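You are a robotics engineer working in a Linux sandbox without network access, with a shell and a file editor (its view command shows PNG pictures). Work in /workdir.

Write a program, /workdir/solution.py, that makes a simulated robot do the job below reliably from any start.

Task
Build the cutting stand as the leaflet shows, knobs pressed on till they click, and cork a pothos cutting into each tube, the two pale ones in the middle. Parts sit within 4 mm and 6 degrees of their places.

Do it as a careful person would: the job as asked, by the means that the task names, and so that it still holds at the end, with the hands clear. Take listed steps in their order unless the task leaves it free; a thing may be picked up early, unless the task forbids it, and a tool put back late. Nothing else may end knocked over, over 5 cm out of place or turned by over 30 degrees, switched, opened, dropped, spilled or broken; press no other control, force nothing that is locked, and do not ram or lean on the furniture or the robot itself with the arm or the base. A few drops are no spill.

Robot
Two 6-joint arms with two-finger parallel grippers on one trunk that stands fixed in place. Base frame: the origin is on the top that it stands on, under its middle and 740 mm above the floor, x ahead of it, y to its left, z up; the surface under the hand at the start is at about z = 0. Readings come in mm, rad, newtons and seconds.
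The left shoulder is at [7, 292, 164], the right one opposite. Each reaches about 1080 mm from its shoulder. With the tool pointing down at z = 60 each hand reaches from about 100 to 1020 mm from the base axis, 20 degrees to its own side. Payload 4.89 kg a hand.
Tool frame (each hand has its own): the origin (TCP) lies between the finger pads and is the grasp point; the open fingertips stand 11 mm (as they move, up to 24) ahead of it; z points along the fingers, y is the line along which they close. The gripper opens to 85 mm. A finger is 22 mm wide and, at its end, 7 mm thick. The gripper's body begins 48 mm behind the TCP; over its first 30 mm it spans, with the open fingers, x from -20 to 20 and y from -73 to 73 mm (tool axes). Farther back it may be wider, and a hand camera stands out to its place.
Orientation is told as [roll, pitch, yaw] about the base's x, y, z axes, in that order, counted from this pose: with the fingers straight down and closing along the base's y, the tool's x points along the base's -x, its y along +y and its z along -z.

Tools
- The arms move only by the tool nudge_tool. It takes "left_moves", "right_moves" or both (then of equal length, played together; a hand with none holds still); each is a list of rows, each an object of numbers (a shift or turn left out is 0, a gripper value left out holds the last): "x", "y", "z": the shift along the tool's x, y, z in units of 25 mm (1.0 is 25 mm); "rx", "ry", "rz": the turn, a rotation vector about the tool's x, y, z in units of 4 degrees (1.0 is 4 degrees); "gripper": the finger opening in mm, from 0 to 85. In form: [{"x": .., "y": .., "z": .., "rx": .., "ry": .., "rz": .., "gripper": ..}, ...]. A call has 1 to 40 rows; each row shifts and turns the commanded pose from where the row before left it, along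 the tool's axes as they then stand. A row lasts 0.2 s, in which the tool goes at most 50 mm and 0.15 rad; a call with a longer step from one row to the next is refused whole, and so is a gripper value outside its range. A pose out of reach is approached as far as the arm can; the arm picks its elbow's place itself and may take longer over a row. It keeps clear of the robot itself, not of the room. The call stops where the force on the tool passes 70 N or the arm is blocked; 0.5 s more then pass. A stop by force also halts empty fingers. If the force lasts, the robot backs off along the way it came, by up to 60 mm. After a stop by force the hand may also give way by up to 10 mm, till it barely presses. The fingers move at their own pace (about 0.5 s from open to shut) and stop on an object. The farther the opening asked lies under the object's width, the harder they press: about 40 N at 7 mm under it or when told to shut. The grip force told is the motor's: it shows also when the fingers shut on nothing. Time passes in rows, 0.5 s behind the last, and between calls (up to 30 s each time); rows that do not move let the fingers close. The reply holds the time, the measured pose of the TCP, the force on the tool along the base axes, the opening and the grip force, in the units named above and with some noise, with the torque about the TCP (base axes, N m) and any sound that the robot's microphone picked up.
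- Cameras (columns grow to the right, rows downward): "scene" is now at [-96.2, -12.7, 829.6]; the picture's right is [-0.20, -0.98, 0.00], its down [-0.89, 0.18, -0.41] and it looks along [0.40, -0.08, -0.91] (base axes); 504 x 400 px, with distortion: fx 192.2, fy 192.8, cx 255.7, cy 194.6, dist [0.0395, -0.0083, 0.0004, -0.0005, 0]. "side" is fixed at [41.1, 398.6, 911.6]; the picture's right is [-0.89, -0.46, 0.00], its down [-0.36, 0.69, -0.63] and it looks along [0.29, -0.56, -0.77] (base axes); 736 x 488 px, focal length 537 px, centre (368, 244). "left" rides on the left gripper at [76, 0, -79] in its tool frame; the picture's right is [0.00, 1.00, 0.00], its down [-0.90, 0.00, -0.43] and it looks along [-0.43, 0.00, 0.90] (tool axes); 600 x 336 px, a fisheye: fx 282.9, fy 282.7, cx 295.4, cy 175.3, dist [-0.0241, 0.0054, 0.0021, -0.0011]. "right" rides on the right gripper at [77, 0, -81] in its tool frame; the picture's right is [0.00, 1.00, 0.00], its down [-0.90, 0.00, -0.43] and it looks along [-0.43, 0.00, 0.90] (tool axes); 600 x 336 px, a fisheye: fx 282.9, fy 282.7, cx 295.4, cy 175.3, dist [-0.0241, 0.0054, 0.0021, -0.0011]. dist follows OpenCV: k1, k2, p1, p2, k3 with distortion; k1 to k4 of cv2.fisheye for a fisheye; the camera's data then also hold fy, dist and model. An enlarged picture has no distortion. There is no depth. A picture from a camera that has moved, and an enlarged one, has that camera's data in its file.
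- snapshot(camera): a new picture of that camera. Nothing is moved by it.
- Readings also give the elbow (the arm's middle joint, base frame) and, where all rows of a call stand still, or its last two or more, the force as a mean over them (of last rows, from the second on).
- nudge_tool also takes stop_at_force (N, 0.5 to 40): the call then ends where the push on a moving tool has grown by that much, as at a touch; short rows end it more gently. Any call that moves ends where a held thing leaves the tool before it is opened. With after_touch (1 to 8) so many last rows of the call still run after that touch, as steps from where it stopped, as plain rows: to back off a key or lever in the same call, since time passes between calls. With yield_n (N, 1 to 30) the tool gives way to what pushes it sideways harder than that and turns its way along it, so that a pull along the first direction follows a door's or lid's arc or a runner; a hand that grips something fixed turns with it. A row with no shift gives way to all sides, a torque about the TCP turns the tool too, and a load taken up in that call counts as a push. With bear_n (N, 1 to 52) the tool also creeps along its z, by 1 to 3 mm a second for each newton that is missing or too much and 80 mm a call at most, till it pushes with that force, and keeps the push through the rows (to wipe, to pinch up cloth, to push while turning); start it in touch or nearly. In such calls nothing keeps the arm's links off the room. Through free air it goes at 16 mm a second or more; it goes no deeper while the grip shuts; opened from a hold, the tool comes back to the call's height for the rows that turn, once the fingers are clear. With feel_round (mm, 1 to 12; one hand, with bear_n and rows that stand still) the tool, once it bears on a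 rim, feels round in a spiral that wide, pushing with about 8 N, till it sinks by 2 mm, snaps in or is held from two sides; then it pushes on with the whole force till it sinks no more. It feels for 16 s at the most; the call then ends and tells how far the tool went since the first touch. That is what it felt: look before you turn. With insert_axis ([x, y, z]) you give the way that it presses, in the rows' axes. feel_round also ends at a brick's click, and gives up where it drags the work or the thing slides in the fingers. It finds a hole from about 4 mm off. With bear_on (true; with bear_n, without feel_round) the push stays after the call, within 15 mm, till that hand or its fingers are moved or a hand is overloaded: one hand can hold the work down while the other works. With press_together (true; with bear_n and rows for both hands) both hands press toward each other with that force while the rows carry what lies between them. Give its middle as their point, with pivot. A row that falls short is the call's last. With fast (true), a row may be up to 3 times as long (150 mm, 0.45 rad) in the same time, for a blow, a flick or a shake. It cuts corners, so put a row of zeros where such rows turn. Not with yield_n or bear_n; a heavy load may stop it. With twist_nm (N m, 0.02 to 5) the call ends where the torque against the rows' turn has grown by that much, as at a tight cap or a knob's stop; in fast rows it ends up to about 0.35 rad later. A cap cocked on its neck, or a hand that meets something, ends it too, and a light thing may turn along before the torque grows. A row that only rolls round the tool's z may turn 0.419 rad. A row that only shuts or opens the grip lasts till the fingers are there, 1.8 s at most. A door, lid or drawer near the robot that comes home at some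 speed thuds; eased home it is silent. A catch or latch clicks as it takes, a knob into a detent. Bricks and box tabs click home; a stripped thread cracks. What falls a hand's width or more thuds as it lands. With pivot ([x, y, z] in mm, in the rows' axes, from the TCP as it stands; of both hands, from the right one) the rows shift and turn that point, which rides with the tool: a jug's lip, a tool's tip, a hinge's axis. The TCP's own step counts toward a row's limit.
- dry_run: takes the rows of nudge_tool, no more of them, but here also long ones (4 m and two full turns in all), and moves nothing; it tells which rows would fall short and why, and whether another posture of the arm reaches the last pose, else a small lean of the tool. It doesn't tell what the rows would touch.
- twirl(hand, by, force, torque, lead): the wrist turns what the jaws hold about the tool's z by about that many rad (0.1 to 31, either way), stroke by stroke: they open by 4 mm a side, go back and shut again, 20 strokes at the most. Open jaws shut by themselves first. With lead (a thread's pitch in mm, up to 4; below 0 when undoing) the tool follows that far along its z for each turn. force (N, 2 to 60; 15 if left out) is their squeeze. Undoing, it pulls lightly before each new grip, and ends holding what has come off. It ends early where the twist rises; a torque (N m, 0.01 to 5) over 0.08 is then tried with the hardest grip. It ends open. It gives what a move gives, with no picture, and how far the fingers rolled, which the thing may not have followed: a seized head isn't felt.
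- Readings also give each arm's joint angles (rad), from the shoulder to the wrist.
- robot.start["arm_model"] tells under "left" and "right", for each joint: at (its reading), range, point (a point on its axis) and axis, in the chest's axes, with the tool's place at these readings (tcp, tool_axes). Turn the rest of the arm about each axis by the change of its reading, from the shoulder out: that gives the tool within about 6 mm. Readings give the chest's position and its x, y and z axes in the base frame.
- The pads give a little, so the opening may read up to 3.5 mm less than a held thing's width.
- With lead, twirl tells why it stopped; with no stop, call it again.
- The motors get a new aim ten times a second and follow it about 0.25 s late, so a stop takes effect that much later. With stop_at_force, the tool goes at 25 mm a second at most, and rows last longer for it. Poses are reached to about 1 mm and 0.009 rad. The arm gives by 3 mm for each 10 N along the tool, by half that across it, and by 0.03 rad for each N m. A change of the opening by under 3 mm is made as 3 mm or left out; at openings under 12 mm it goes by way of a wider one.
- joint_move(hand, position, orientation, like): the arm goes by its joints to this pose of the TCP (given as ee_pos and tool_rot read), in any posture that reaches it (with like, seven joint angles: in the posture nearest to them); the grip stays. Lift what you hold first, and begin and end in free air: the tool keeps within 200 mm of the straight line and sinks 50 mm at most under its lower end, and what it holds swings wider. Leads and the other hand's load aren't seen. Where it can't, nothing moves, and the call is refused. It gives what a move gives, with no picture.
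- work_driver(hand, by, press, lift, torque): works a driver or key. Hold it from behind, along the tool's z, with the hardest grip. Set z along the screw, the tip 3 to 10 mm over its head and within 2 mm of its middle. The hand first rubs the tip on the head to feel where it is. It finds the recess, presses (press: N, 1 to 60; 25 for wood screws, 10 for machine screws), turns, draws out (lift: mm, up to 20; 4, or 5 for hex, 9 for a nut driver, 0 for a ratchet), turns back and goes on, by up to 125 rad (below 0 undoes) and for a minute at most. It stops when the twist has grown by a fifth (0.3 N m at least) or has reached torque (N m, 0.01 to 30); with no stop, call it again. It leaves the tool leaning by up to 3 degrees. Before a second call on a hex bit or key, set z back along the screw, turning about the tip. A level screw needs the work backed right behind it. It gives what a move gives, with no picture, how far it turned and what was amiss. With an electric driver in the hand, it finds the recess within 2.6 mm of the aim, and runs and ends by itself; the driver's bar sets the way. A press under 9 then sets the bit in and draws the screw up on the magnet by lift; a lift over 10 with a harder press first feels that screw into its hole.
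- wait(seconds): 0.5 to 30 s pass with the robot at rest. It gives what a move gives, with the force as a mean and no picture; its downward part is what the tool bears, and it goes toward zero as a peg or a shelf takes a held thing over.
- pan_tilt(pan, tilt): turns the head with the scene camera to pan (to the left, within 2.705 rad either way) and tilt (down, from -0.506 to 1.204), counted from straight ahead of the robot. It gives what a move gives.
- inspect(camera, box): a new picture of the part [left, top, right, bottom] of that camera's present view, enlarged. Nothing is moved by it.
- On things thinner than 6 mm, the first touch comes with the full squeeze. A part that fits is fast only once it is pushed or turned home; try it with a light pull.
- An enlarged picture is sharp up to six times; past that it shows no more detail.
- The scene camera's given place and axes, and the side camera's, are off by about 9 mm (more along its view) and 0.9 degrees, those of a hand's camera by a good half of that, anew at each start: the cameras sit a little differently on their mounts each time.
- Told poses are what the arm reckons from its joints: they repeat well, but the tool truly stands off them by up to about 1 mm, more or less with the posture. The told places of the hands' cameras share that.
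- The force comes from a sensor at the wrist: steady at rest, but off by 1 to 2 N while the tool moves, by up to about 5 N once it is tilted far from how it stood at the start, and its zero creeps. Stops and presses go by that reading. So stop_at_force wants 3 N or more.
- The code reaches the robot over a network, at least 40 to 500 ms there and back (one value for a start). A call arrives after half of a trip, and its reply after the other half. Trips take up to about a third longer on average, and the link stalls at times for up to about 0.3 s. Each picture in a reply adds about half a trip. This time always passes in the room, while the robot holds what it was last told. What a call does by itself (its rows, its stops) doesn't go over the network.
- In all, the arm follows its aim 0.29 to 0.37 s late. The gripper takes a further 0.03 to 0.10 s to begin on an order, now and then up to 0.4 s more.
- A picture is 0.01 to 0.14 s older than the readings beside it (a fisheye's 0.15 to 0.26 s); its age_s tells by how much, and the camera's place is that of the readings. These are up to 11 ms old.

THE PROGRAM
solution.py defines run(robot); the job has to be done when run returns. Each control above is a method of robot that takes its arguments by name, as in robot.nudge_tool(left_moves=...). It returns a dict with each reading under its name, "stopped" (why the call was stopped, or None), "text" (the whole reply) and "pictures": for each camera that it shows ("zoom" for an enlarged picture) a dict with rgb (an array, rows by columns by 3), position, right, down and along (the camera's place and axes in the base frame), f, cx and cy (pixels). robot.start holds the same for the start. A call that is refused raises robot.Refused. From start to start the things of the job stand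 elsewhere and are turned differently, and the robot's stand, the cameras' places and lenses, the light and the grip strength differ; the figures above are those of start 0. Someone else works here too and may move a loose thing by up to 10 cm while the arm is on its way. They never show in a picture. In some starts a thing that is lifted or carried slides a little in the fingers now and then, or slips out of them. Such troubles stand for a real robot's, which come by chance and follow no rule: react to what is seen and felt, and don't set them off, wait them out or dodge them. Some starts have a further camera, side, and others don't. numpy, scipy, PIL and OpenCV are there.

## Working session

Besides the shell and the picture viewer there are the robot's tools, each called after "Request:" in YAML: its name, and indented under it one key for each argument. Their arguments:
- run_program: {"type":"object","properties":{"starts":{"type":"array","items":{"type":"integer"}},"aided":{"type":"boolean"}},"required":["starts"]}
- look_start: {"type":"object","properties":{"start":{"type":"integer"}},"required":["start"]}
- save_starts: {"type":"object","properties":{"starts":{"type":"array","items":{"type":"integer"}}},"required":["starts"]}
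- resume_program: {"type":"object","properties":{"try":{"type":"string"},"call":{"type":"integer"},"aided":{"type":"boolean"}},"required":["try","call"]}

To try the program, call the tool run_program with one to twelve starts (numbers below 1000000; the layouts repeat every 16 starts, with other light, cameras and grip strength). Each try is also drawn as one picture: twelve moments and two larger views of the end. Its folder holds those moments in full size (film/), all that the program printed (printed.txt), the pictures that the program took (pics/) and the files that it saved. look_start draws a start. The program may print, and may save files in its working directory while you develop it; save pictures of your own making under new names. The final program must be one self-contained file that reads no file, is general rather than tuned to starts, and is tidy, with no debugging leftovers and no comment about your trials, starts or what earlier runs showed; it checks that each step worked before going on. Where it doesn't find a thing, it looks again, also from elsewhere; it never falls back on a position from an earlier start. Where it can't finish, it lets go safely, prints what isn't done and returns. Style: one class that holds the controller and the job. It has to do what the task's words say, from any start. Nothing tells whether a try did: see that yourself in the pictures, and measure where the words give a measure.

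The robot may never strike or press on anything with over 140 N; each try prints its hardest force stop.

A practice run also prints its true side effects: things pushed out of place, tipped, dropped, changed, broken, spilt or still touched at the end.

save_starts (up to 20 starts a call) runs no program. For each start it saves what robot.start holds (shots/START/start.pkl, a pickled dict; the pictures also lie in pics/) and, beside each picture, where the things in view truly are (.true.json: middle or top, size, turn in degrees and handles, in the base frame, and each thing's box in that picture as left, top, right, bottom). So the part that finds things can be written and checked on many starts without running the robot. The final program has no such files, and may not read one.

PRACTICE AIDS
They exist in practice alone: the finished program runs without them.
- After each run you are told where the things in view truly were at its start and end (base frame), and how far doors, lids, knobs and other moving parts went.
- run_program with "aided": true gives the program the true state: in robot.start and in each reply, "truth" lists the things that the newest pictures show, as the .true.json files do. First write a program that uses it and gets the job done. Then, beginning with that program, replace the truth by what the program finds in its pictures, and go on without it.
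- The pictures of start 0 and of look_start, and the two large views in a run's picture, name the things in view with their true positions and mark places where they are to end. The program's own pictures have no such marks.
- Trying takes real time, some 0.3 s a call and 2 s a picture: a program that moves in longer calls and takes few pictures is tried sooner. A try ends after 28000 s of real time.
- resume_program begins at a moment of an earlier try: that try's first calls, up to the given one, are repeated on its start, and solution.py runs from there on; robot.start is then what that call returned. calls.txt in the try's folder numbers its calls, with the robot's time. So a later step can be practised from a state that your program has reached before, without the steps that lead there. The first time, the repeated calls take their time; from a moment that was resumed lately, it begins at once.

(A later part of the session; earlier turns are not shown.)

```bash
cd /workdir && cat dev/p6_look.py
```

```text
    # ------------------------------------------------------------ what is where

    def add(self, sort, T, shade=None, on=None):
        thing = SimpleNamespace(name=f"{sort} {next(self.numbers)}", sort=sort, kind=KINDS[sort], shade=shade,
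                                T=None, on=None, sure=False, tries=0)
        self.things.append(thing)
        self.note(thing, T, on)
        return thing

    def note(self, thing, T, on=None):
        """Keeps where the thing is and what it sits in; what sits in it goes along. T is None while it is held."""
        for rider in self.things:
            if rider.on is thing and T is not None:
                self.note(rider, T @ np.linalg.inv(thing.T) @ rider.T, thing)
        if T is not None and on is None:
            if thing.sort == "cutting":
                T, on = pose(T[:3, 3], axes_along(T[:3, 2], Z)), self.round_stem(T)
                T[2, 3] = max(T[2, 3], HOLDER_HEIGHT * (on is self.holder))
            for stand, seat in self.seats(thing.sort):
                off = middle_of(thing.kind.shape, T) - middle_of(thing.kind.shape, seat)
                if thing.sort == "knob" and np.linalg.norm(off * (1, 1, 0.6)) < 9:
                    T, on = shifted(seat, off * (1, 1, 0)), stand
                elif T[2, 2] > 0.98 and apart(T, seat)[0] < (9 if thing.sort == "tube" else 3.5):
                    T, on = seat if thing.sort == "tube" else T, stand
        thing.T, thing.on = T, on
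        if T is None:
            self.blocks[thing.name] = []
        else:
            self.blocks[thing.name] = cutting_blocks(T) if thing.sort == "cutting" else boxes(thing.kind.shape, T)

    def forget(self, thing, place):
        """Gives the thing up as lost somewhere near this place."""
        log('  FORGET', thing.name, np.round(place))
        self.things = [known for known in self.things if known is not thing]
        self.last_seen[thing.sort] = [np.array(place), *self.last_seen[thing.sort][:2]]
        self.lost.append(thing.sort)
        del self.blocks[thing.name]

    def all_of(self, *sorts):
        return [thing for thing in self.things if thing.sort in sorts]

    def unfitted(self, sort, shade=None):
        """The known things of this sort and shade that aren't part of the stand yet."""
        return [thing for thing in self.all_of(sort) if thing.on is not self.plinth and shade in (None, thing.shade)]

    def holder_holes(self):
        return [self.holder.T @ pose((x, 0, HOLDER_HEIGHT)) for x in HOLDER_HOLES]

    def round_stem(self, T):
        """The holder or the tube in which the stem of a cutting at this pose stands, or None."""
        mouths = [(self.holder, hole) for hole in self.holder_holes()]
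        mouths += [(tube, tube.T @ pose(145 * Z)) for tube in self.all_of("tube") if tube.on]
        stem = carry(T, np.outer(np.arange(-85, 5, 5), Z))
        return next((stand for stand, mouth in mouths
                     if T[2, 2] > 0.4 and np.linalg.norm(stem - mouth[:3, 3], axis=1).min() < 14), None)

    def seats(self, sort):
        """Where a thing of this sort can sit in the plinth or the rack, as (the stand, the pose)."""
        return ([(self.plinth, self.plinth.T @ seat) for step, seat, _ in STEPS if step == sort]
                + [(self.rack, self.rack.T @ pose((x, 0, 6))) for x in RACK_HOLES if sort == "tube"])

    # ------------------------------------------------------------ looking

    def screens(self, without=(), leaves=False):
        """The blocks that hide what lies behind them."""
        return [b for name, blocks in self.blocks.items() if name not in without
                and name.split()[0] not in ("top", "unseen", "walls", "guard", "tube")
                for b in (blocks[:-1] if name.startswith("cutting") and not leaves else blocks)]

    def shoot(self, hand, without=()):
        """A picture from a hand's camera, as a view in which the robot and the known things hide what they cover."""
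        picture = self.robot.inspect(camera=hand, box=ZOOM)["pictures"]["zoom"]
        hidden = []
        for side in HANDS:
            centres, radii = arm_balls(arm_rods(self.arms[side], arm_at(self.arms[side], self.joints(side)[None])[1]))
            opening = min(self.width(side), 85)
            balls = np.vstack([pad_balls(opening), hand_balls(opening)[7 * (side == hand):]])
            hidden += [np.column_stack([centres[0], radii + 12])[:-4 if side == hand else None],
                       np.column_stack([carry(self.tool(side), balls[:, :3]), balls[:, 3] + 2])]
        view = make_view(picture, self.eye[hand], hidden)
        veil(view, self.screens(without))
        return view

    def tool_for_view(self, hand, target, distance, yaw, lean=0.0, heading=0.0):
        """The tool pose from which the camera looks at the target, leaning by that much from straight down."""
        axes = turn(Z, heading) @ turn(Y, lean) @ turn(Z, yaw - heading) @ np.column_stack([Y, X, -Z])
        return pose(np.asarray(target, float) - distance * axes[:, 2], axes) @ np.linalg.inv(self.mount[hand])

    def viewpoints(self, hand, points, distance, without):
        """Tool poses with a view of the points: the poses, the directions of view and how good each view is."""
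        target, arm = points.mean(0), self.arms[hand]
        slants = [(0, 0), *itertools.product((22, 42, 60, 76), range(0, 360, 30))]
        options = np.array([(far, yaw, *slant) for far in (0, 70, 160) for yaw in range(0, 360, 45) for slant in slants])
        poses = np.stack([self.tool_for_view(hand, target, distance + far, *rest) for far, *rest in options])
        free = self.room_at(hand, poses, np.vstack([pad_balls(85), hand_balls(85)]), self.obstacles_for(hand)) > 25
        poses, options = poses[free], options[free]
        eyes, Q = (poses @ self.mount[hand])[:, :3, 3], joints_for(arm, poses)[0]
        centres, radii = arm_balls(arm_rods(arm, arm_at(arm, Q)[1])[:4])
        screens = self.screens(without, True) + self.arm_blocks(other(hand), self.rest[other(hand)])[:7]
        seen = np.zeros(len(poses))
        if len(self.load[other(hand)]):
            screens += ball_blocks(self.tool(other(hand)), hand_balls(self.width(other(hand)))[::2], 2)
        for point in points:
            seen += (hits(point, eyes - point, screens) > 1) & (rod_gap(centres, radii, eyes, point + 0 * eyes, 10) > 0)
        return poses, unit(target - eyes), seen / len(points) - options[:, 0] / 900 - (options[:, 2] / 130) ** 2

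    def look(self, hand, points, count, distance=200, without=(), views=(), axis=0 * Z):
        """Adds views of the points, from well spread places, up to count; the other hand helps where this one can't.

        The views of a thin thing with this axis are across it, and spread round it.
        """
        views, across = list(views), np.eye(3) - np.outer(axis, axis)
        for side in (hand, other(hand)):
            if len(views) >= count or len(self.load[side]) or side != hand and len(views) > 1:
                continue
            poses, ways, merit = self.viewpoints(side, points, distance, without)
            Q, merit = joints_for(self.arms[side], poses)[0], merit - 0.7 * (ways @ axis) ** 2
            for _ in range(count + 10):
                if len(views) == count or not np.any(merit > 0):
                    break
                spreads = [90 - np.abs(angle_between(ways @ across, view.told[:3, 2] @ across) - 90) for view in views]
                spread = np.min([*spreads, np.full(len(ways), 60)], 0)
                best = np.argmax(merit + spread / 70 - 0.06 * np.abs(Q - self.joints(side)).max(1) - 9 * (merit <= 0))
                if self.travel(side, poses[best], 85, tries=12):
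                    views.append(self.shoot(side, without))
                    merit[angle_between(ways, ways[best]) < 12] = 0
                else:
                    merit[np.abs(Q - Q[best]).max(1) < 0.5] = 0
        return views

    def look_at(self, hand, thing, count, views=()):
        """Adds close views of the thing, up to count."""
        distance = 300 if np.ptp(thing.kind.balls[:, 0]) > 150 else 190
        axis = thing.T[:3, 2] * (thing.sort in ("cutting", "tube"))
        return self.look(hand, self.marks_of(thing), count, distance, [thing.name], views, axis)

    # ------------------------------------------------------------ finding

    def survey(self):
        """Looks over the whole top with both hands, sets their cameras right and notes all that they show."""
        stations = {"right": ((230, -330, 520, 30), (460, -330, 520, 0), (200, -90, 520, 40), (450, -70, 520, 0),
                              (300, -20, 400, -75), (300, -20, 380, 90)),
                    "left": ((430, 100, 520, 0), (400, 320, 520, 0), (170, 220, 520, -40), (300, 20, 400, 75),
                             (300, 20, 380, -90))}
        seen = {hand: [] for hand in HANDS}
        for hand in HANDS[::-1]:
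            for x, y, distance, yaw in stations[hand]:
                if any(self.travel(hand, self.tool_for_view(hand, (x, y, 0), distance, yaw + by), 85) for by in (0, 30, -30, 90)):
                    seen[hand].append(self.shoot(hand))
                if seen["right"] and len(self.blocks["unseen"]) < 3:
                    self.blocks["unseen"].append(block(matches(HOLDER, seen["right"])[0][1], (165, 45, 205)))
                    log('  holder first', fmt(self.blocks["unseen"][-1][0]))
        views = seen["left"] + seen["right"]
        boards = [(shape, matches(shape, views)[0][1]) for shape in (PLINTH, RAIL)]
        for hand in HANDS:
            boards = list(zip((PLINTH, RAIL), calibrate(self.eye[hand], seen[hand], boards)))
        leaflet = matches(LEAFLET, views, ((380, 680), (-300, 250)), turns=(-15, 15))[0][1]
        self.blocks["leaflet"] = leaflet_blocks(leaflet)
        score, second = matches(LEAFLET, views, ((380, 680), (leaflet[1, 3] + 420, 800)), turns=(-9, 9))[0]
        if score > 0.2:
            self.blocks["other kit"] = other_kit_blocks(second)
        self.holder, self.rack = (self.add(sort, locate(KINDS[sort].shape, views)[0][1]) for sort in ("holder", "rack"))
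        self.plinth = self.add("plinth", boards[0][1])
        for _, hole in self.seats("tube")[4:]:
            self.add("tube", hole)
        for view in views:
            veil(view, self.screens())
        self.blocks["walls"] = find_walls(views, leaflet[0, 3] + 205)
        rail = self.add("rail", boards[1][1])
        self.blocks["unseen"] = [block(pose((330, -100, 0)), (400, 570, 70)), block(self.holder.T, (160, 50, 205))]
        for hand in HANDS[::-1]:
            seen[hand] += self.look(hand, self.marks_of(self.plinth), 4, 250, [self.plinth.name, rail.name])
            own = [view for view in seen[hand] if view.eye is self.eye[hand]]
            self.note(self.plinth, calibrate(self.eye[hand], own, boards, (3, 2, 2))[0])
            if hand == "right":
                seen[hand] += self.look(hand, carry(self.holder.T, brick((-130, 0, 130), (-45, 45), [25])), 4, 340)
        views = seen["left"] + seen["right"]
        for sort in ("upright", "knob", "cutting"):
            self.discover(sort, views, TABLE, heights=[0])
        del self.blocks["unseen"][0]
        save_views(views, 'survey')
        for view in views:
            veil(view, self.screens())
        cuttings = [b for cutting in self.all_of("cutting") for b in self.blocks[cutting.name]]
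        self.unseen = unseen_share(views) + (gap(CELLS[:, None], np.zeros(1), cuttings) < 50)

    def discover(self, sort, views, area, heights=(0, 28)):
        """Notes the things of this sort that the views show in the area and that aren't known yet."""
        kind = KINDS[sort]
        if sort == "cutting":
            known = [thing.T for thing in self.all_of(sort) if thing.T is not None]
            mouths = [seat for _, seat in self.seats(sort) if self.fitted("rail", STEPS[2][1])]
            found = find_cuttings(views, area, known, self.holder_holes(), mouths)
        else:
            found = find_tubes(views, area) if sort == "tube" else locate(kind.shape, views, kind.count, heights, area=area)
        log('  discover', sort, [(round(s, 2), fmt(T)) for s, T in found[:5]])
        for share, T in found:
            shade = shade_of(T, views) if sort == "cutting" else None
            solid = self.obstacles(["unseen", *(cutting.name for cutting in self.all_of("cutting"))])
            apart_from_all = sort == "cutting" or gap(middle_of(kind.shape, T)[None, None], np.zeros(1), solid) > 2
            missing = sum(thing.shade == shade for thing in self.all_of(sort)) < (2 if shade else kind.count)
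            if share > (0.25 if sort == "knob" else 0.5) and apart_from_all and missing:
                self.add(sort, T, shade).sure = share > 0.75

    def search(self, sort, enough, looks=14):
        """Looks near the last place of such a thing, and where the top was seen least, till there is enough."""
        low = self.obstacles(["top", "unseen", *(thing.name for thing in self.all_of("cutting"))])
        need = self.unseen + 0.01 + sum(100 * np.exp(-np.linalg.norm(CELLS - place, axis=1) / 120)
                                        for place in self.last_seen[sort])
        need *= gap(CELLS[:, None] - np.outer((0, 16), Z), np.zeros(2), low) > 5
        near, views, height = KDTree(CELLS).query_ball_point(CELLS, 75), [], 190 if sort == "tube" else 75
        for _ in range(looks):
            if enough():
                break
            patch = np.array(max(near, key=lambda cells: need[cells].sum()))
            points = CELLS[patch[np.argsort(-need[patch])[:16:2]]]
            log('  search', sort, np.round(points.mean(0)))
            before, middles = self.blocks["unseen"], (points.mean(0), *self.last_seen[sort])
            self.blocks["unseen"] = before + [block(pose(middle * (1, 1, 0)), (200, 200, height)) for middle in middles]
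            new = self.look(nearer_hand(points[0]), points + (height - 75) * Z / 3, 3 + (sort == "tube"), 225 + height)
            self.blocks["unseen"] = before
            need *= unseen_share(new)
            need[patch] *= 0.1
            views = views[-9:] + new
            if new:
                self.discover(sort, views, around(points.mean(0), 200))
        return enough()

    def recover(self):
        """Looks for the things that were given up as lost."""
        while self.lost:
            sort = self.lost.pop()
            self.search(sort, lambda: len(self.all_of(sort)) == KINDS[sort].count, 6)

    def marks_of(self, thing):
        """Points of the thing that a view should show."""
        if thing.sort == "cutting":
            return carry(thing.T, np.outer((-70, -35, 4, 8, 12), Z))
        corners = np.vstack(thing.kind.shape.solids)
        return carry(thing.T, np.linspace(corners.min(0), corners.max(0), 7)[1:-1])

    def refit(self, thing, views):
        """The thing's pose by these views, and how well they agree with it; after a poor fit it is sought close by."""
        shape, place = thing.kind.shape, thing.T[:3, 3]
        others = [known.T for known in self.all_of(thing.sort) if known is not thing and known.T is not None]
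        if thing.sort == "knob":
            return fit_knob(thing.T, views)
        if thing.sort == "tube":
            T, share = fit_tube(thing.T, views)
            return tube_at_rest(T), share
        if thing.sort == "cutting":
            T, share = fit_cutting(thing.T, views, firmness=2.0)
            found = [fit_corked(pose(place), views)[::-1]] if thing.on and thing.T[2, 2] > 0.97 else []
            if thing.on is self.holder:
                found.append(fit_standing(min(self.holder_holes(), key=lambda hole: apart(hole, thing.T)[0]), views)[::-1])
            if max([(share, T), *found], key=lambda match: match[0])[0] < 0.7:
                found += find_cuttings(views, around(place, 60), others)
        else:
            T, share = fit_part(shape, thing.T, views)
            turns = None if shape is UPRIGHT else yaw_of(thing.T) + np.array([-80, 80])
            found = locate(shape, views, 2, area=around(place, 120), turns=turns) if share < 0.85 else []
            found = [(score - 0.1, F) for score, F in found if all(len(distinct(shape, [(1, F), (1, O)])) > 1 for O in others)]
        return max([(share, T), *found], key=lambda match: match[0])[::-1]

    def examine(self, hand, thing):
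        """Looks closely at the thing, unless that was just done, and notes where it is. Returns whether it is there."""
        if thing is self.examined:
            return True
        self.examined = thing
        if thing.on is self.rack:
            self.follow(hand, thing.on)
            return True
        views = self.look_at(hand, thing, 2 if thing.sort in ("upright", "rail") else 3)
        if len(views) < 2:
            return True
        T, share = self.refit(thing, views)
        log('  examine', thing.name, fmt(T), round(share, 2), np.round(apart(T, thing.T), 1))
        if share < (0.35 if thing.sort == "knob" else 0.45):
            self.forget(thing, thing.T[:3, 3])
            if thing.on is self.holder:
                self.follow(hand, self.holder)
            self.discover(thing.sort, views, around(T[:3, 3], 120))
            return False
        self.note(thing, T)
        thing.shade, thing.sure = thing.shade and shade_of(T, views), True
        if thing.sort == "cutting" and len(self.all_of("knob")) < 2:
            self.discover("knob", views, around(T[:3, 3], 80))
        if thing.sort == "knob" and abs(T[2, 2]) < 0.5:
            views = self.look(hand, self.marks_of(thing), 3, 170, [thing.name], axis=np.cross(Z, T[:3, 2])) + views
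            self.note(thing, fit_knob(T, views)[0])
        if thing.sort == "tube" and T[2, 2] < 0.9:
            self.tell_ends(hand, thing)
        return True

    def tell_ends(self, hand, tube):
        """Looks closely at both ends of a fallen tube, to note which is its bottom."""
        def rounded(T):
            views = self.look(hand, carry(T, np.outer((-5, 0, 10), Z)), 1, 170, [tube.name], axis=2 * T[:3, 2])
            save_views(views, f'end{self.robot.n}'); log('  END', self.robot.n, np.round(T[:3].ravel(), 4).tolist())
            return sum(roundness(T, view) for view in views)

        self.note(tube, max((tube.T, other_way_up(tube.T, 145)), key=rounded))

    def follow(self, hand, stand):
        """Looks whether the plinth, the rack or the holder is where it was, and finds it anew if it isn't."""
        views = self.look_at(hand, stand, 2)
        T, share = self.refit(stand, views) if views else (stand.T, 1)
        log('  follow', stand.name, fmt(T), round(share, 2), np.round(apart(T, stand.T), 1))
        if share < 0.5:
            without = [thing.name for thing in self.things if stand is thing or stand is thing.on]
            T, share = self.refit(stand, views + self.look(hand, self.marks_of(stand), 3, 480, without))
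            log('  found', stand.name, fmt(T), round(share, 2), np.round(apart(T, stand.T), 1))
        self.note(stand, T)
```

```bash
cd /workdir && cat dev/off.py; cat dev/p3_parts.py
```

```text
# offline preamble: loads the built program
import sys; sys.path.insert(0,'/workdir/dev')
exec(compile(open('/workdir/solution.py').read(),'/workdir/solution.py','exec'))
from mont import mont
from data import *
LOG=sys.stdout
def show(view,gamma=0.7): return (255*(np.clip(view.rgb[...,::-1],0,255)/255.)**gamma*(0.6+0.4*view.seen[...,None])).astype('u1').copy()
def dots(im,uv,col,sc=1):
    for u in np.round((uv+0.5)*sc-0.5).astype(int):
        if 0<=u[0]<im.shape[1] and 0<=u[1]<im.shape[0]: im[u[1],u[0]]=col
def replies(run):
    out=[]; f=open(sorted(glob.glob(f'/workdir/runs/{run}*/replies.pkl'))[0],'rb')
    try:
        while 1: out.append(pickle.load(f))
    except EOFError: return out
def ck(run,tag): return restore(sorted(glob.glob(f'/workdir/runs/{run}*/ck_{tag}.pkl'))[0],lambda n:SimpleNamespace(n=n))
def reshoot(job,R,n,without=()):
    i=[k for k,e in enumerate(R) if e[0]==n][0]; _,name,k,rep=R[i]
    j=max(q for q in range(i) if R[q][1]=='nudge_tool'); job.state=R[j][3]; job.aim={h:job.tool(h) for h in HANDS}
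    job.robot=SimpleNamespace(inspect=lambda **kw:rep,n=n); return job.shoot(k['camera'],without)
def shots(R,a,b): return [n for n,name,k,r in R if name=='inspect' and a<=n<=b]
def tr(R,n,word): return [(t['centre'],t['yaw'],t['tilt']) for e in R if e[0]==n for t in e[3].get('truth',[]) if word in t['name']]
def draw(im,v,shape,T,col=(0,255,0)):
    dots(im,project(v,outline(shape,T,v,3)[0])[0],col); return im
def pic(R,n,size=450):
    r=[e for e in R if e[0]==n][0][3]; im=r['pictures']['zoom']['rgb'][...,::-1].copy()
    im=(255*(im/255.)**0.7).astype('u1'); cv2.putText(im,str(n),(10,30),0,1,(0,0,255),2); return cv2.resize(im,(size,size),interpolation=cv2.INTER_AREA)
def grid(ims,cols=4,out='/workdir/v/a.png'):
    ims=list(ims)
    while len(ims)%cols: ims.append(ims[0]*0)
    cv2.imwrite(out,np.vstack([np.hstack(ims[i:i+cols]) for i in range(0,len(ims),cols)]))
class End(Exception): pass
class Replay:
    """feeds recorded replies after call n; raises End after call `until`"""
    class Refused(Exception): pass
    def __init__(s,R,n,until=1e9): s.R={e[0]:e for e in R}; s.n=n; s.until=until
    def __getattr__(s,name):
        def call(**k):
            if s.n+1>s.until or s.n+1 not in s.R: raise End(name,k)
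            s.n+=1; e=s.R[s.n]
            if e[1]!=name or set(e[2])!=set(k): raise End('differs',s.n,name,e[1])
            return e[3]
        return call
def replay(run,tag,until=1e9):
    R=replies(run); job=ck(run,tag); job.robot=Replay(R,job.robot.n,until); return job,R


# ---------------------------------------------------------------- the parts

def stencil(solids, z, bores=()):
    """Points (x, y, z, weight) that count for the solids' plan, and against a band round it and the bores in it."""
    low = np.vstack(solids).min(0)[:2] - 12
    size = np.ceil(np.vstack(solids).max(0)[:2] + 12 - low).astype(int)
    plan = np.zeros(size[::-1], np.uint8)
    for solid in solids:
        cv2.fillConvexPoly(plan, cv2.convexHull(np.round(solid[:, :2] - low).astype(np.int32)), 1)
    for x, diameter in bores:
        cv2.circle(plan, tuple(np.round((x, 0) - low).astype(int)), int(diameter / 2), 0, -1)
    inside = np.exp(-ndimage.distance_transform_edt(plan) / 15) * plan
    outside = (ndimage.distance_transform_edt(1 - plan) < 10) * (1 - plan)
    weight = (inside / inside.sum() - outside / outside.sum())
    rows, columns = np.nonzero(weight)
    return np.column_stack([columns + low[0], rows + low[1], z + 0 * rows, weight[rows, columns]])


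def board(colour, length, width, heights, bores, slots=()):
    """A level board with holes in a row. Its x runs along it; z = 0 is the top that it stands on."""
    solids, top = [brick((-length / 2, length / 2), (-width / 2, width / 2), heights)], heights[1]
    edges = [oblong(0, 0, length, width, top)] + [bore(x, 0, diameter, top) for x, diameter in bores]
    edges += [oblong(x, 0, 12.4, 26.4, top, hole=True) for x in slots]
    return SimpleNamespace(tint=colour, solids=solids, edges=np.vstack(edges),
                           rests=[SimpleNamespace(pose=np.eye(4), period=180, probe=stencil(solids, top, bores))])


def loose(colour, solids, rests):
    """A small part, with the ways it can lie: (turn, height of its origin, degrees after which it looks the same)."""
    ways = []
    for axes, height, period in rests:
        T = pose(height * Z, axes)
        lying = [carry(T, solid) for solid in solids]
        ways.append(SimpleNamespace(pose=T, period=period, probe=stencil(lying, 0.7 * np.vstack(lying)[:, 2].max())))
    return SimpleNamespace(tint=colour, solids=solids, rests=ways)


def boxes(shape, T):
    """The shape's solids as obstacles."""
    blocks = []
    for solid in shape.solids:
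        half = np.ptp(solid, axis=0) / 2
        rounding = 0.7 * half.min() * (len(solid) > 8)
        blocks.append(block(T @ pose(solid.min(0) + half), half - rounding, rounding))
    return blocks


SOCKETS = (-99.0, -33.0, 33.0, 99.0)
POSTS = (-155.0, 155.0)
RACK_HOLES = (-84.0, -28.0, 28.0, 84.0)
HOLDER_HOLES, HOLDER_HEIGHT = (-108.0, -36.0, 36.0, 108.0), 102

PLINTH = board("walnut", 360, 90, (0, 28), [(x, 26.3) for x in SOCKETS], POSTS)
RAIL = board("walnut", 350, 46, (0, 15), [(x, 26.8) for x in SOCKETS] + [(x, 11.1) for x in POSTS])
RACK = loose("pine", [brick((-115, 115), (-35, 35), (0, 42))], [(np.eye(3), 0, 180)])
HOLDER = loose("pine", [brick((-150, 150), (-22, 22), (90, 102)), brick((-150, 150), (-35, 35), (0, 8)),
                        brick((-150, -138), (-22, 22), (8, 90)), brick((138, 150), (-22, 22), (8, 90))],
               [(np.eye(3), 0, 180)])

# An upright's origin is the middle of the shoulder round its tenon; z runs to the pin.
UPRIGHT = loose("beech", [brick((-9, 9), (-18, 18), (0, 85)), brick((-5.8, 5.8), (-12.8, 12.8), (-16, 0)),
                          lathe((85, 5), (107, 5), (111, 3.5))],
                [(turn(Y, 90), 9, 360), (turn(X, 90), 18, 360)])
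# A knob's origin is the mouth of its bore.
KNOB = loose("brass", [lathe((0, 10), (14, 11.4), (23, 10))], [(np.eye(3), 0, 1)])
TUBE = SimpleNamespace(tint="glaze", solids=[lathe((0, 6.5), (2, 10.5), (7, 12.5), (145, 12.5))])
SQUARE_END = SimpleNamespace(solids=[lathe((0, 12.5), (145, 12.5))])
# A cutting's origin is the underside of its cork's head; z runs to the leaves.
CORK = SimpleNamespace(tint="cork", solids=[lathe((0, 13.5), (15.5, 13.5)), lathe((0, 9.2), (-7.5, 9.2), (-13.5, 7.5))])
HEAD = SimpleNamespace(tint="cork", solids=CORK.solids[:1])

# The leaflet leans back on its stand. Its origin is the middle of the sheet's foot; x runs level to the back.
LEAFLET_SLOPE = np.array([np.sin(np.radians(30)), 0, np.cos(np.radians(30))])
LEAFLET = SimpleNamespace(tint="paper", rests=[SimpleNamespace(pose=np.eye(4), period=360, probe=np.array(
    [(x, y, 0, np.sign(x) / 280) for x in (-8, -4, 4, 8) for y in range(-207, 210, 6)]
    + [(*(z / LEAFLET_SLOPE[2] * LEAFLET_SLOPE + x * X + s * (210 - y) * Y), np.sign(y) / 60)
       for z in (20, 50, 80) for x in range(-6, 7, 3) for s in (-1, 1) for y in (-8, 5)]))])


def leaflet_blocks(T):
    sheet = pose(153 * LEAFLET_SLOPE - 3 * X, axes_along(LEAFLET_SLOPE))
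    return [block(T @ sheet, (1, 210, 153), 4), block(T @ pose((170, 0, 132)), (20, 60, 132)),
            block(T @ pose(95 * X), (95, 210, 4))]


def other_kit_blocks(T):
    """A second leaflet, and the parts of its kit, which lie before it and to its left."""
    return leaflet_blocks(T) + [block(T @ pose((-165, 150, 0)), (170, 330, 22)), block(T @ pose((-150, 300, 0)), (150, 200, 130))]


def grasp_set(width, rolls, tilt, point, past, cost, far_camera=0.0, spares=(11, 4.5)):
    """Ways to take a part across this width, each from all the rolls about the part's z.

    The tool leans by tilt from the part's -z and its fingertips end so far past the point. Having the camera on
    the part's upper side costs far_camera, and opening the fingers by little costs something too.
    """
    toward, ways = turn(Y, -tilt) @ -Z, []
    for side, spare in itertools.product((1, -1), spares):
        G = pose(point + (past - fingertip(width)) * toward, np.column_stack([np.cross(side * Y, toward), side * Y, toward]))
        ways.append(SimpleNamespace(poses=np.stack([flat_pose(0, 0, 0, roll) @ G for roll in rolls]), width=width,
                                    opening=width + 2 * spare, cost=cost + far_camera * (side < 0) + 0.3 * (spare < 8),
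                                    seats=True))
    return ways


def for_moving(ways):
    """The same ways, marked as serving only to lay the part elsewhere."""
    return [SimpleNamespace(**{**vars(way), "seats": False}) for way in ways]


def round_grasps(width, top):
    """Ways to take the last 18 mm of a round part."""
    options = ((0, 13, 0), (20, 9.5, 0.2), (40, 7.5, 0.5), (60, 7, 0.8), (75, 8, 0.9), (90, 9.5, 1))
    return [way for tilt, past, cost in options for way in grasp_set(width, ALL_ROUND, tilt, (top - 5) * Z, past, cost, 0.2)]


def end_grasps(length):
    """Ways to take a short round part by its two ends."""
    ways = grasp_set(length, [0], 0, 0 * Z, 7, 1.3)
    for way in ways:
        way.poses = np.stack([pose(length / 2 * Z, turn(Z, roll) @ turn(X, 90)) @ way.poses[0] for roll in ALL_ROUND])
    return for_moving(ways)


def pushes(opening):
    """The way in which nearly shut fingers come down behind the origin, to push it along x; each pose has its cost."""
    slants, poses, costs = [(0, 0), *itertools.product((20, 38, 55), range(0, 360, 90))], [], []
    for (lean, heading), yaw, back, under in itertools.product(slants, range(0, 360, 90), (16, 22, 29, 38, 52), (8.5, 3)):
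        T = pose(-back * X, turn(Z, heading) @ turn(Y, lean) @ turn(Z, yaw) @ FINGERS_DOWN) @ pose(-fingertip(opening) * Z)
        poses.append(shifted(T, -(under + lowest(T[None], pad_balls(opening))) * Z))
        costs.append(back / 50 + 0.3 * (under < 5))
    return SimpleNamespace(poses=np.stack(poses), cost=np.array(costs), width=opening, opening=opening)


def filling(solids):
    """Balls that fill the solids."""
    balls = []
    for solid in solids:
        low, high = solid.min(0), solid.max(0)
        radius = (high - low).min() / 2
        rows = [np.linspace(a + radius, b - radius, int(np.ceil((b - a) / radius / 2 - 0.01))) for a, b in zip(low, high)]
        balls += [(*centre, radius) for centre in itertools.product(*rows)]
    return np.array(balls)


def cutting_blocks(T):
    """Cork, plug, stem, stalks and leaves; a cutting that lies has its widest leaves spread level."""
    rods = ((6, 9.5, 13.5), (-6, -4, 9.2), (-86, -13, 2.5), (16, 40, 5), (60, 73, 23 + 9 * ramp(T[2, 2], 0.3, 0.6)))
    return [rod(carry(T, a * Z), carry(T, b * Z), radius) for a, b, radius in rods]


def kind(shape, count=1, grasps=(), rolls=(0, 180), entry=0, closing=(), balls=None, rests=None):
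    """A sort of thing: how many there are, how it is taken, and by which turns about its z it looks the same.

    entry is how deep it goes into its seat; the fingers close on it in steps, so far under its width.
    """
    return SimpleNamespace(shape=shape, count=count, grasps=grasps, entry=entry, closing=closing,
                           rolls=np.stack([flat_pose(0, 0, 0, roll) for roll in rolls]),
                           rests=rests or [rest.pose for rest in shape.rests],
                           balls=filling(shape.solids) if balls is None else np.array(balls, float))


ALL_ROUND = range(0, 360, 15)
UPRIGHT_GRASPS = [
    way for tilt, cost in ((50, 0.2), (60, 0), (72, 0), (90, 0.1)) for height, extra in ((52, 0), (66, 0.1))
    for width, rolls, half in ((36, (0, 180), 9), (18, (90, 270), 14))
    for way in grasp_set(width, rolls, tilt, height * Z, half - 2.5 - 11 * np.cos(np.radians(tilt)), cost + extra, 0.6)]
UPRIGHT_GRASPS += for_moving([
    way for tilt in (70, 90, 110) for width, rolls, height, half in (
        (36, (0, 180), 14, 9), (18, (90, 270), 14, 14), (25.6, (0, 180), -11, 9), (10, ALL_ROUND, 100, 9))
    for way in grasp_set(width, rolls, tilt, height * Z, half - 2.5 - 11 * abs(np.cos(np.radians(tilt))),
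                         0.8 + 0.3 * (half < 10))])
TUBE_GRASPS = round_grasps(25, 145) + for_moving([
    way for tilt, past in ((65, 5), (90, 9), (115, 5)) for height in (16, 55, 95)
    for way in grasp_set(25, ALL_ROUND, tilt, height * Z, past, 1.3)])
RAIL_GRASPS = [
    way for tilt in (0, 15, 30) for x in (0, -16, 16, -66, 66)
    for way in grasp_set(46, (0, 180), tilt, (x, 0, 2.5 + 11 * np.sin(np.radians(tilt))), 0, tilt / 60 + abs(x) / 80)]
HOLDER_GRASPS = [
    way for tilt in (0, 25) for x in (0, -72, 72, -132, 132)
    for way in grasp_set(44, (0, 180), tilt, (x, 0, 88 + 11 * np.sin(np.radians(tilt))), 0, tilt / 60 + abs(x) / 200)]
KNOB_GRASPS = round_grasps(24, 24) + end_grasps(23) + [
    way for tilt, height, past, cost in ((60, 16, 5, 1.1), (45, 16, 3.5, 1.2), (135, 7, 3.5, 1.5))
    for way in grasp_set(24, ALL_ROUND, tilt, height * Z, past, cost)]
CUTTING_GRASPS = [
    way for tilt, cost in ((55, 0.5), (62, 0.1), (68, 0), (78, 0), (90, 0.1), (105, 0.6), (120, 0.7), (135, 0.8), (150, 0.9))
    for past, shallow in ((10.5, 0), (8, 0.1), (4.5, 0.8))
    for way in grasp_set(27, ALL_ROUND, tilt, 8 * Z, past, cost + shallow, 0.5)]
# Where a cork's head rests on a board, the fingers take it higher up.
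CUTTING_GRASPS += [way for tilt, height, past, cost in ((90, 12.7, 9, 0.5), (80, 14, 8, 0.7), (68, 14.5, 6.5, 0.9))
                   for way in grasp_set(27, ALL_ROUND, tilt, height * Z, past, cost, 0.3)]
PUSHES = pushes(3)
COLUMN = np.array([(0, 0, 0, 22), (0, 0, 45, 40), (0, 0, 90, 65), (0, 0, 170, 60)], float)  # a hand from above, at any turn
CUTTING_BALLS = [(0, 0, 7.5, 13.5), (0, 0, -6, 9), (0, 0, 26, 6), (0, 0, 48, 16), (0, 0, 68, 23),
                 *((0, 0, z, 2.5) for z in range(-86, -15, 7))]

KINDS = {
    "plinth": kind(PLINTH), "rack": kind(RACK),
    "holder": kind(HOLDER, 1, HOLDER_GRASPS, closing=[5], balls=[
        (x, y, z, 5) for x in range(-145, 146, 29) for y, z in ((-30, 5), (30, 5), (-17, 97), (17, 97))]
        + [(x, y, z, 5) for x in (-145, 145) for y in (-17, 0, 17) for z in (5, 30, 60)]),
    "upright": kind(UPRIGHT, 2, UPRIGHT_GRASPS, entry=16, closing=[8]),
    "rail": kind(RAIL, 1, RAIL_GRASPS, entry=26, closing=[8]),
    "knob": kind(KNOB, 2, KNOB_GRASPS, ALL_ROUND, entry=11, closing=[8], rests=[np.eye(4), pose(12 * Z, turn(Y, 90))]),
    "tube": kind(TUBE, 4, TUBE_GRASPS, ALL_ROUND, entry=118, closing=[5], rests=[pose(12.5 * Z, turn(Y, 90))]),
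    # A cork is soft and easily dented: the fingers come at it in small steps, and a little deeper only if the hold is slack.
    "cutting": kind(CORK, 4, CUTTING_GRASPS, ALL_ROUND, entry=88, closing=[-6.6, -3.5, -0.4, 2.7, -3, 0.2, 3.3],
                    balls=CUTTING_BALLS, rests=[pose(17 * Z, turn(Y, 83)), pose(48 * Z, turn(Y, 112))]),
}

# The leaflet's steps: the sort of part, its seat on the plinth and, of a cutting, its shade.
STEPS = ([("upright", pose((x, 0, 28)), None) for x in POSTS[::-1]] + [("rail", pose(113 * Z), None)]
         + [("knob", pose((x, 0, 128)), None) for x in POSTS] + [("tube", pose((x, 0, 10)), None) for x in SOCKETS]
         + [("cutting", pose((x, 0, 155)), shade) for x, shade in zip(SOCKETS[::-1], ("dark", "pale", "pale", "dark"))])
```

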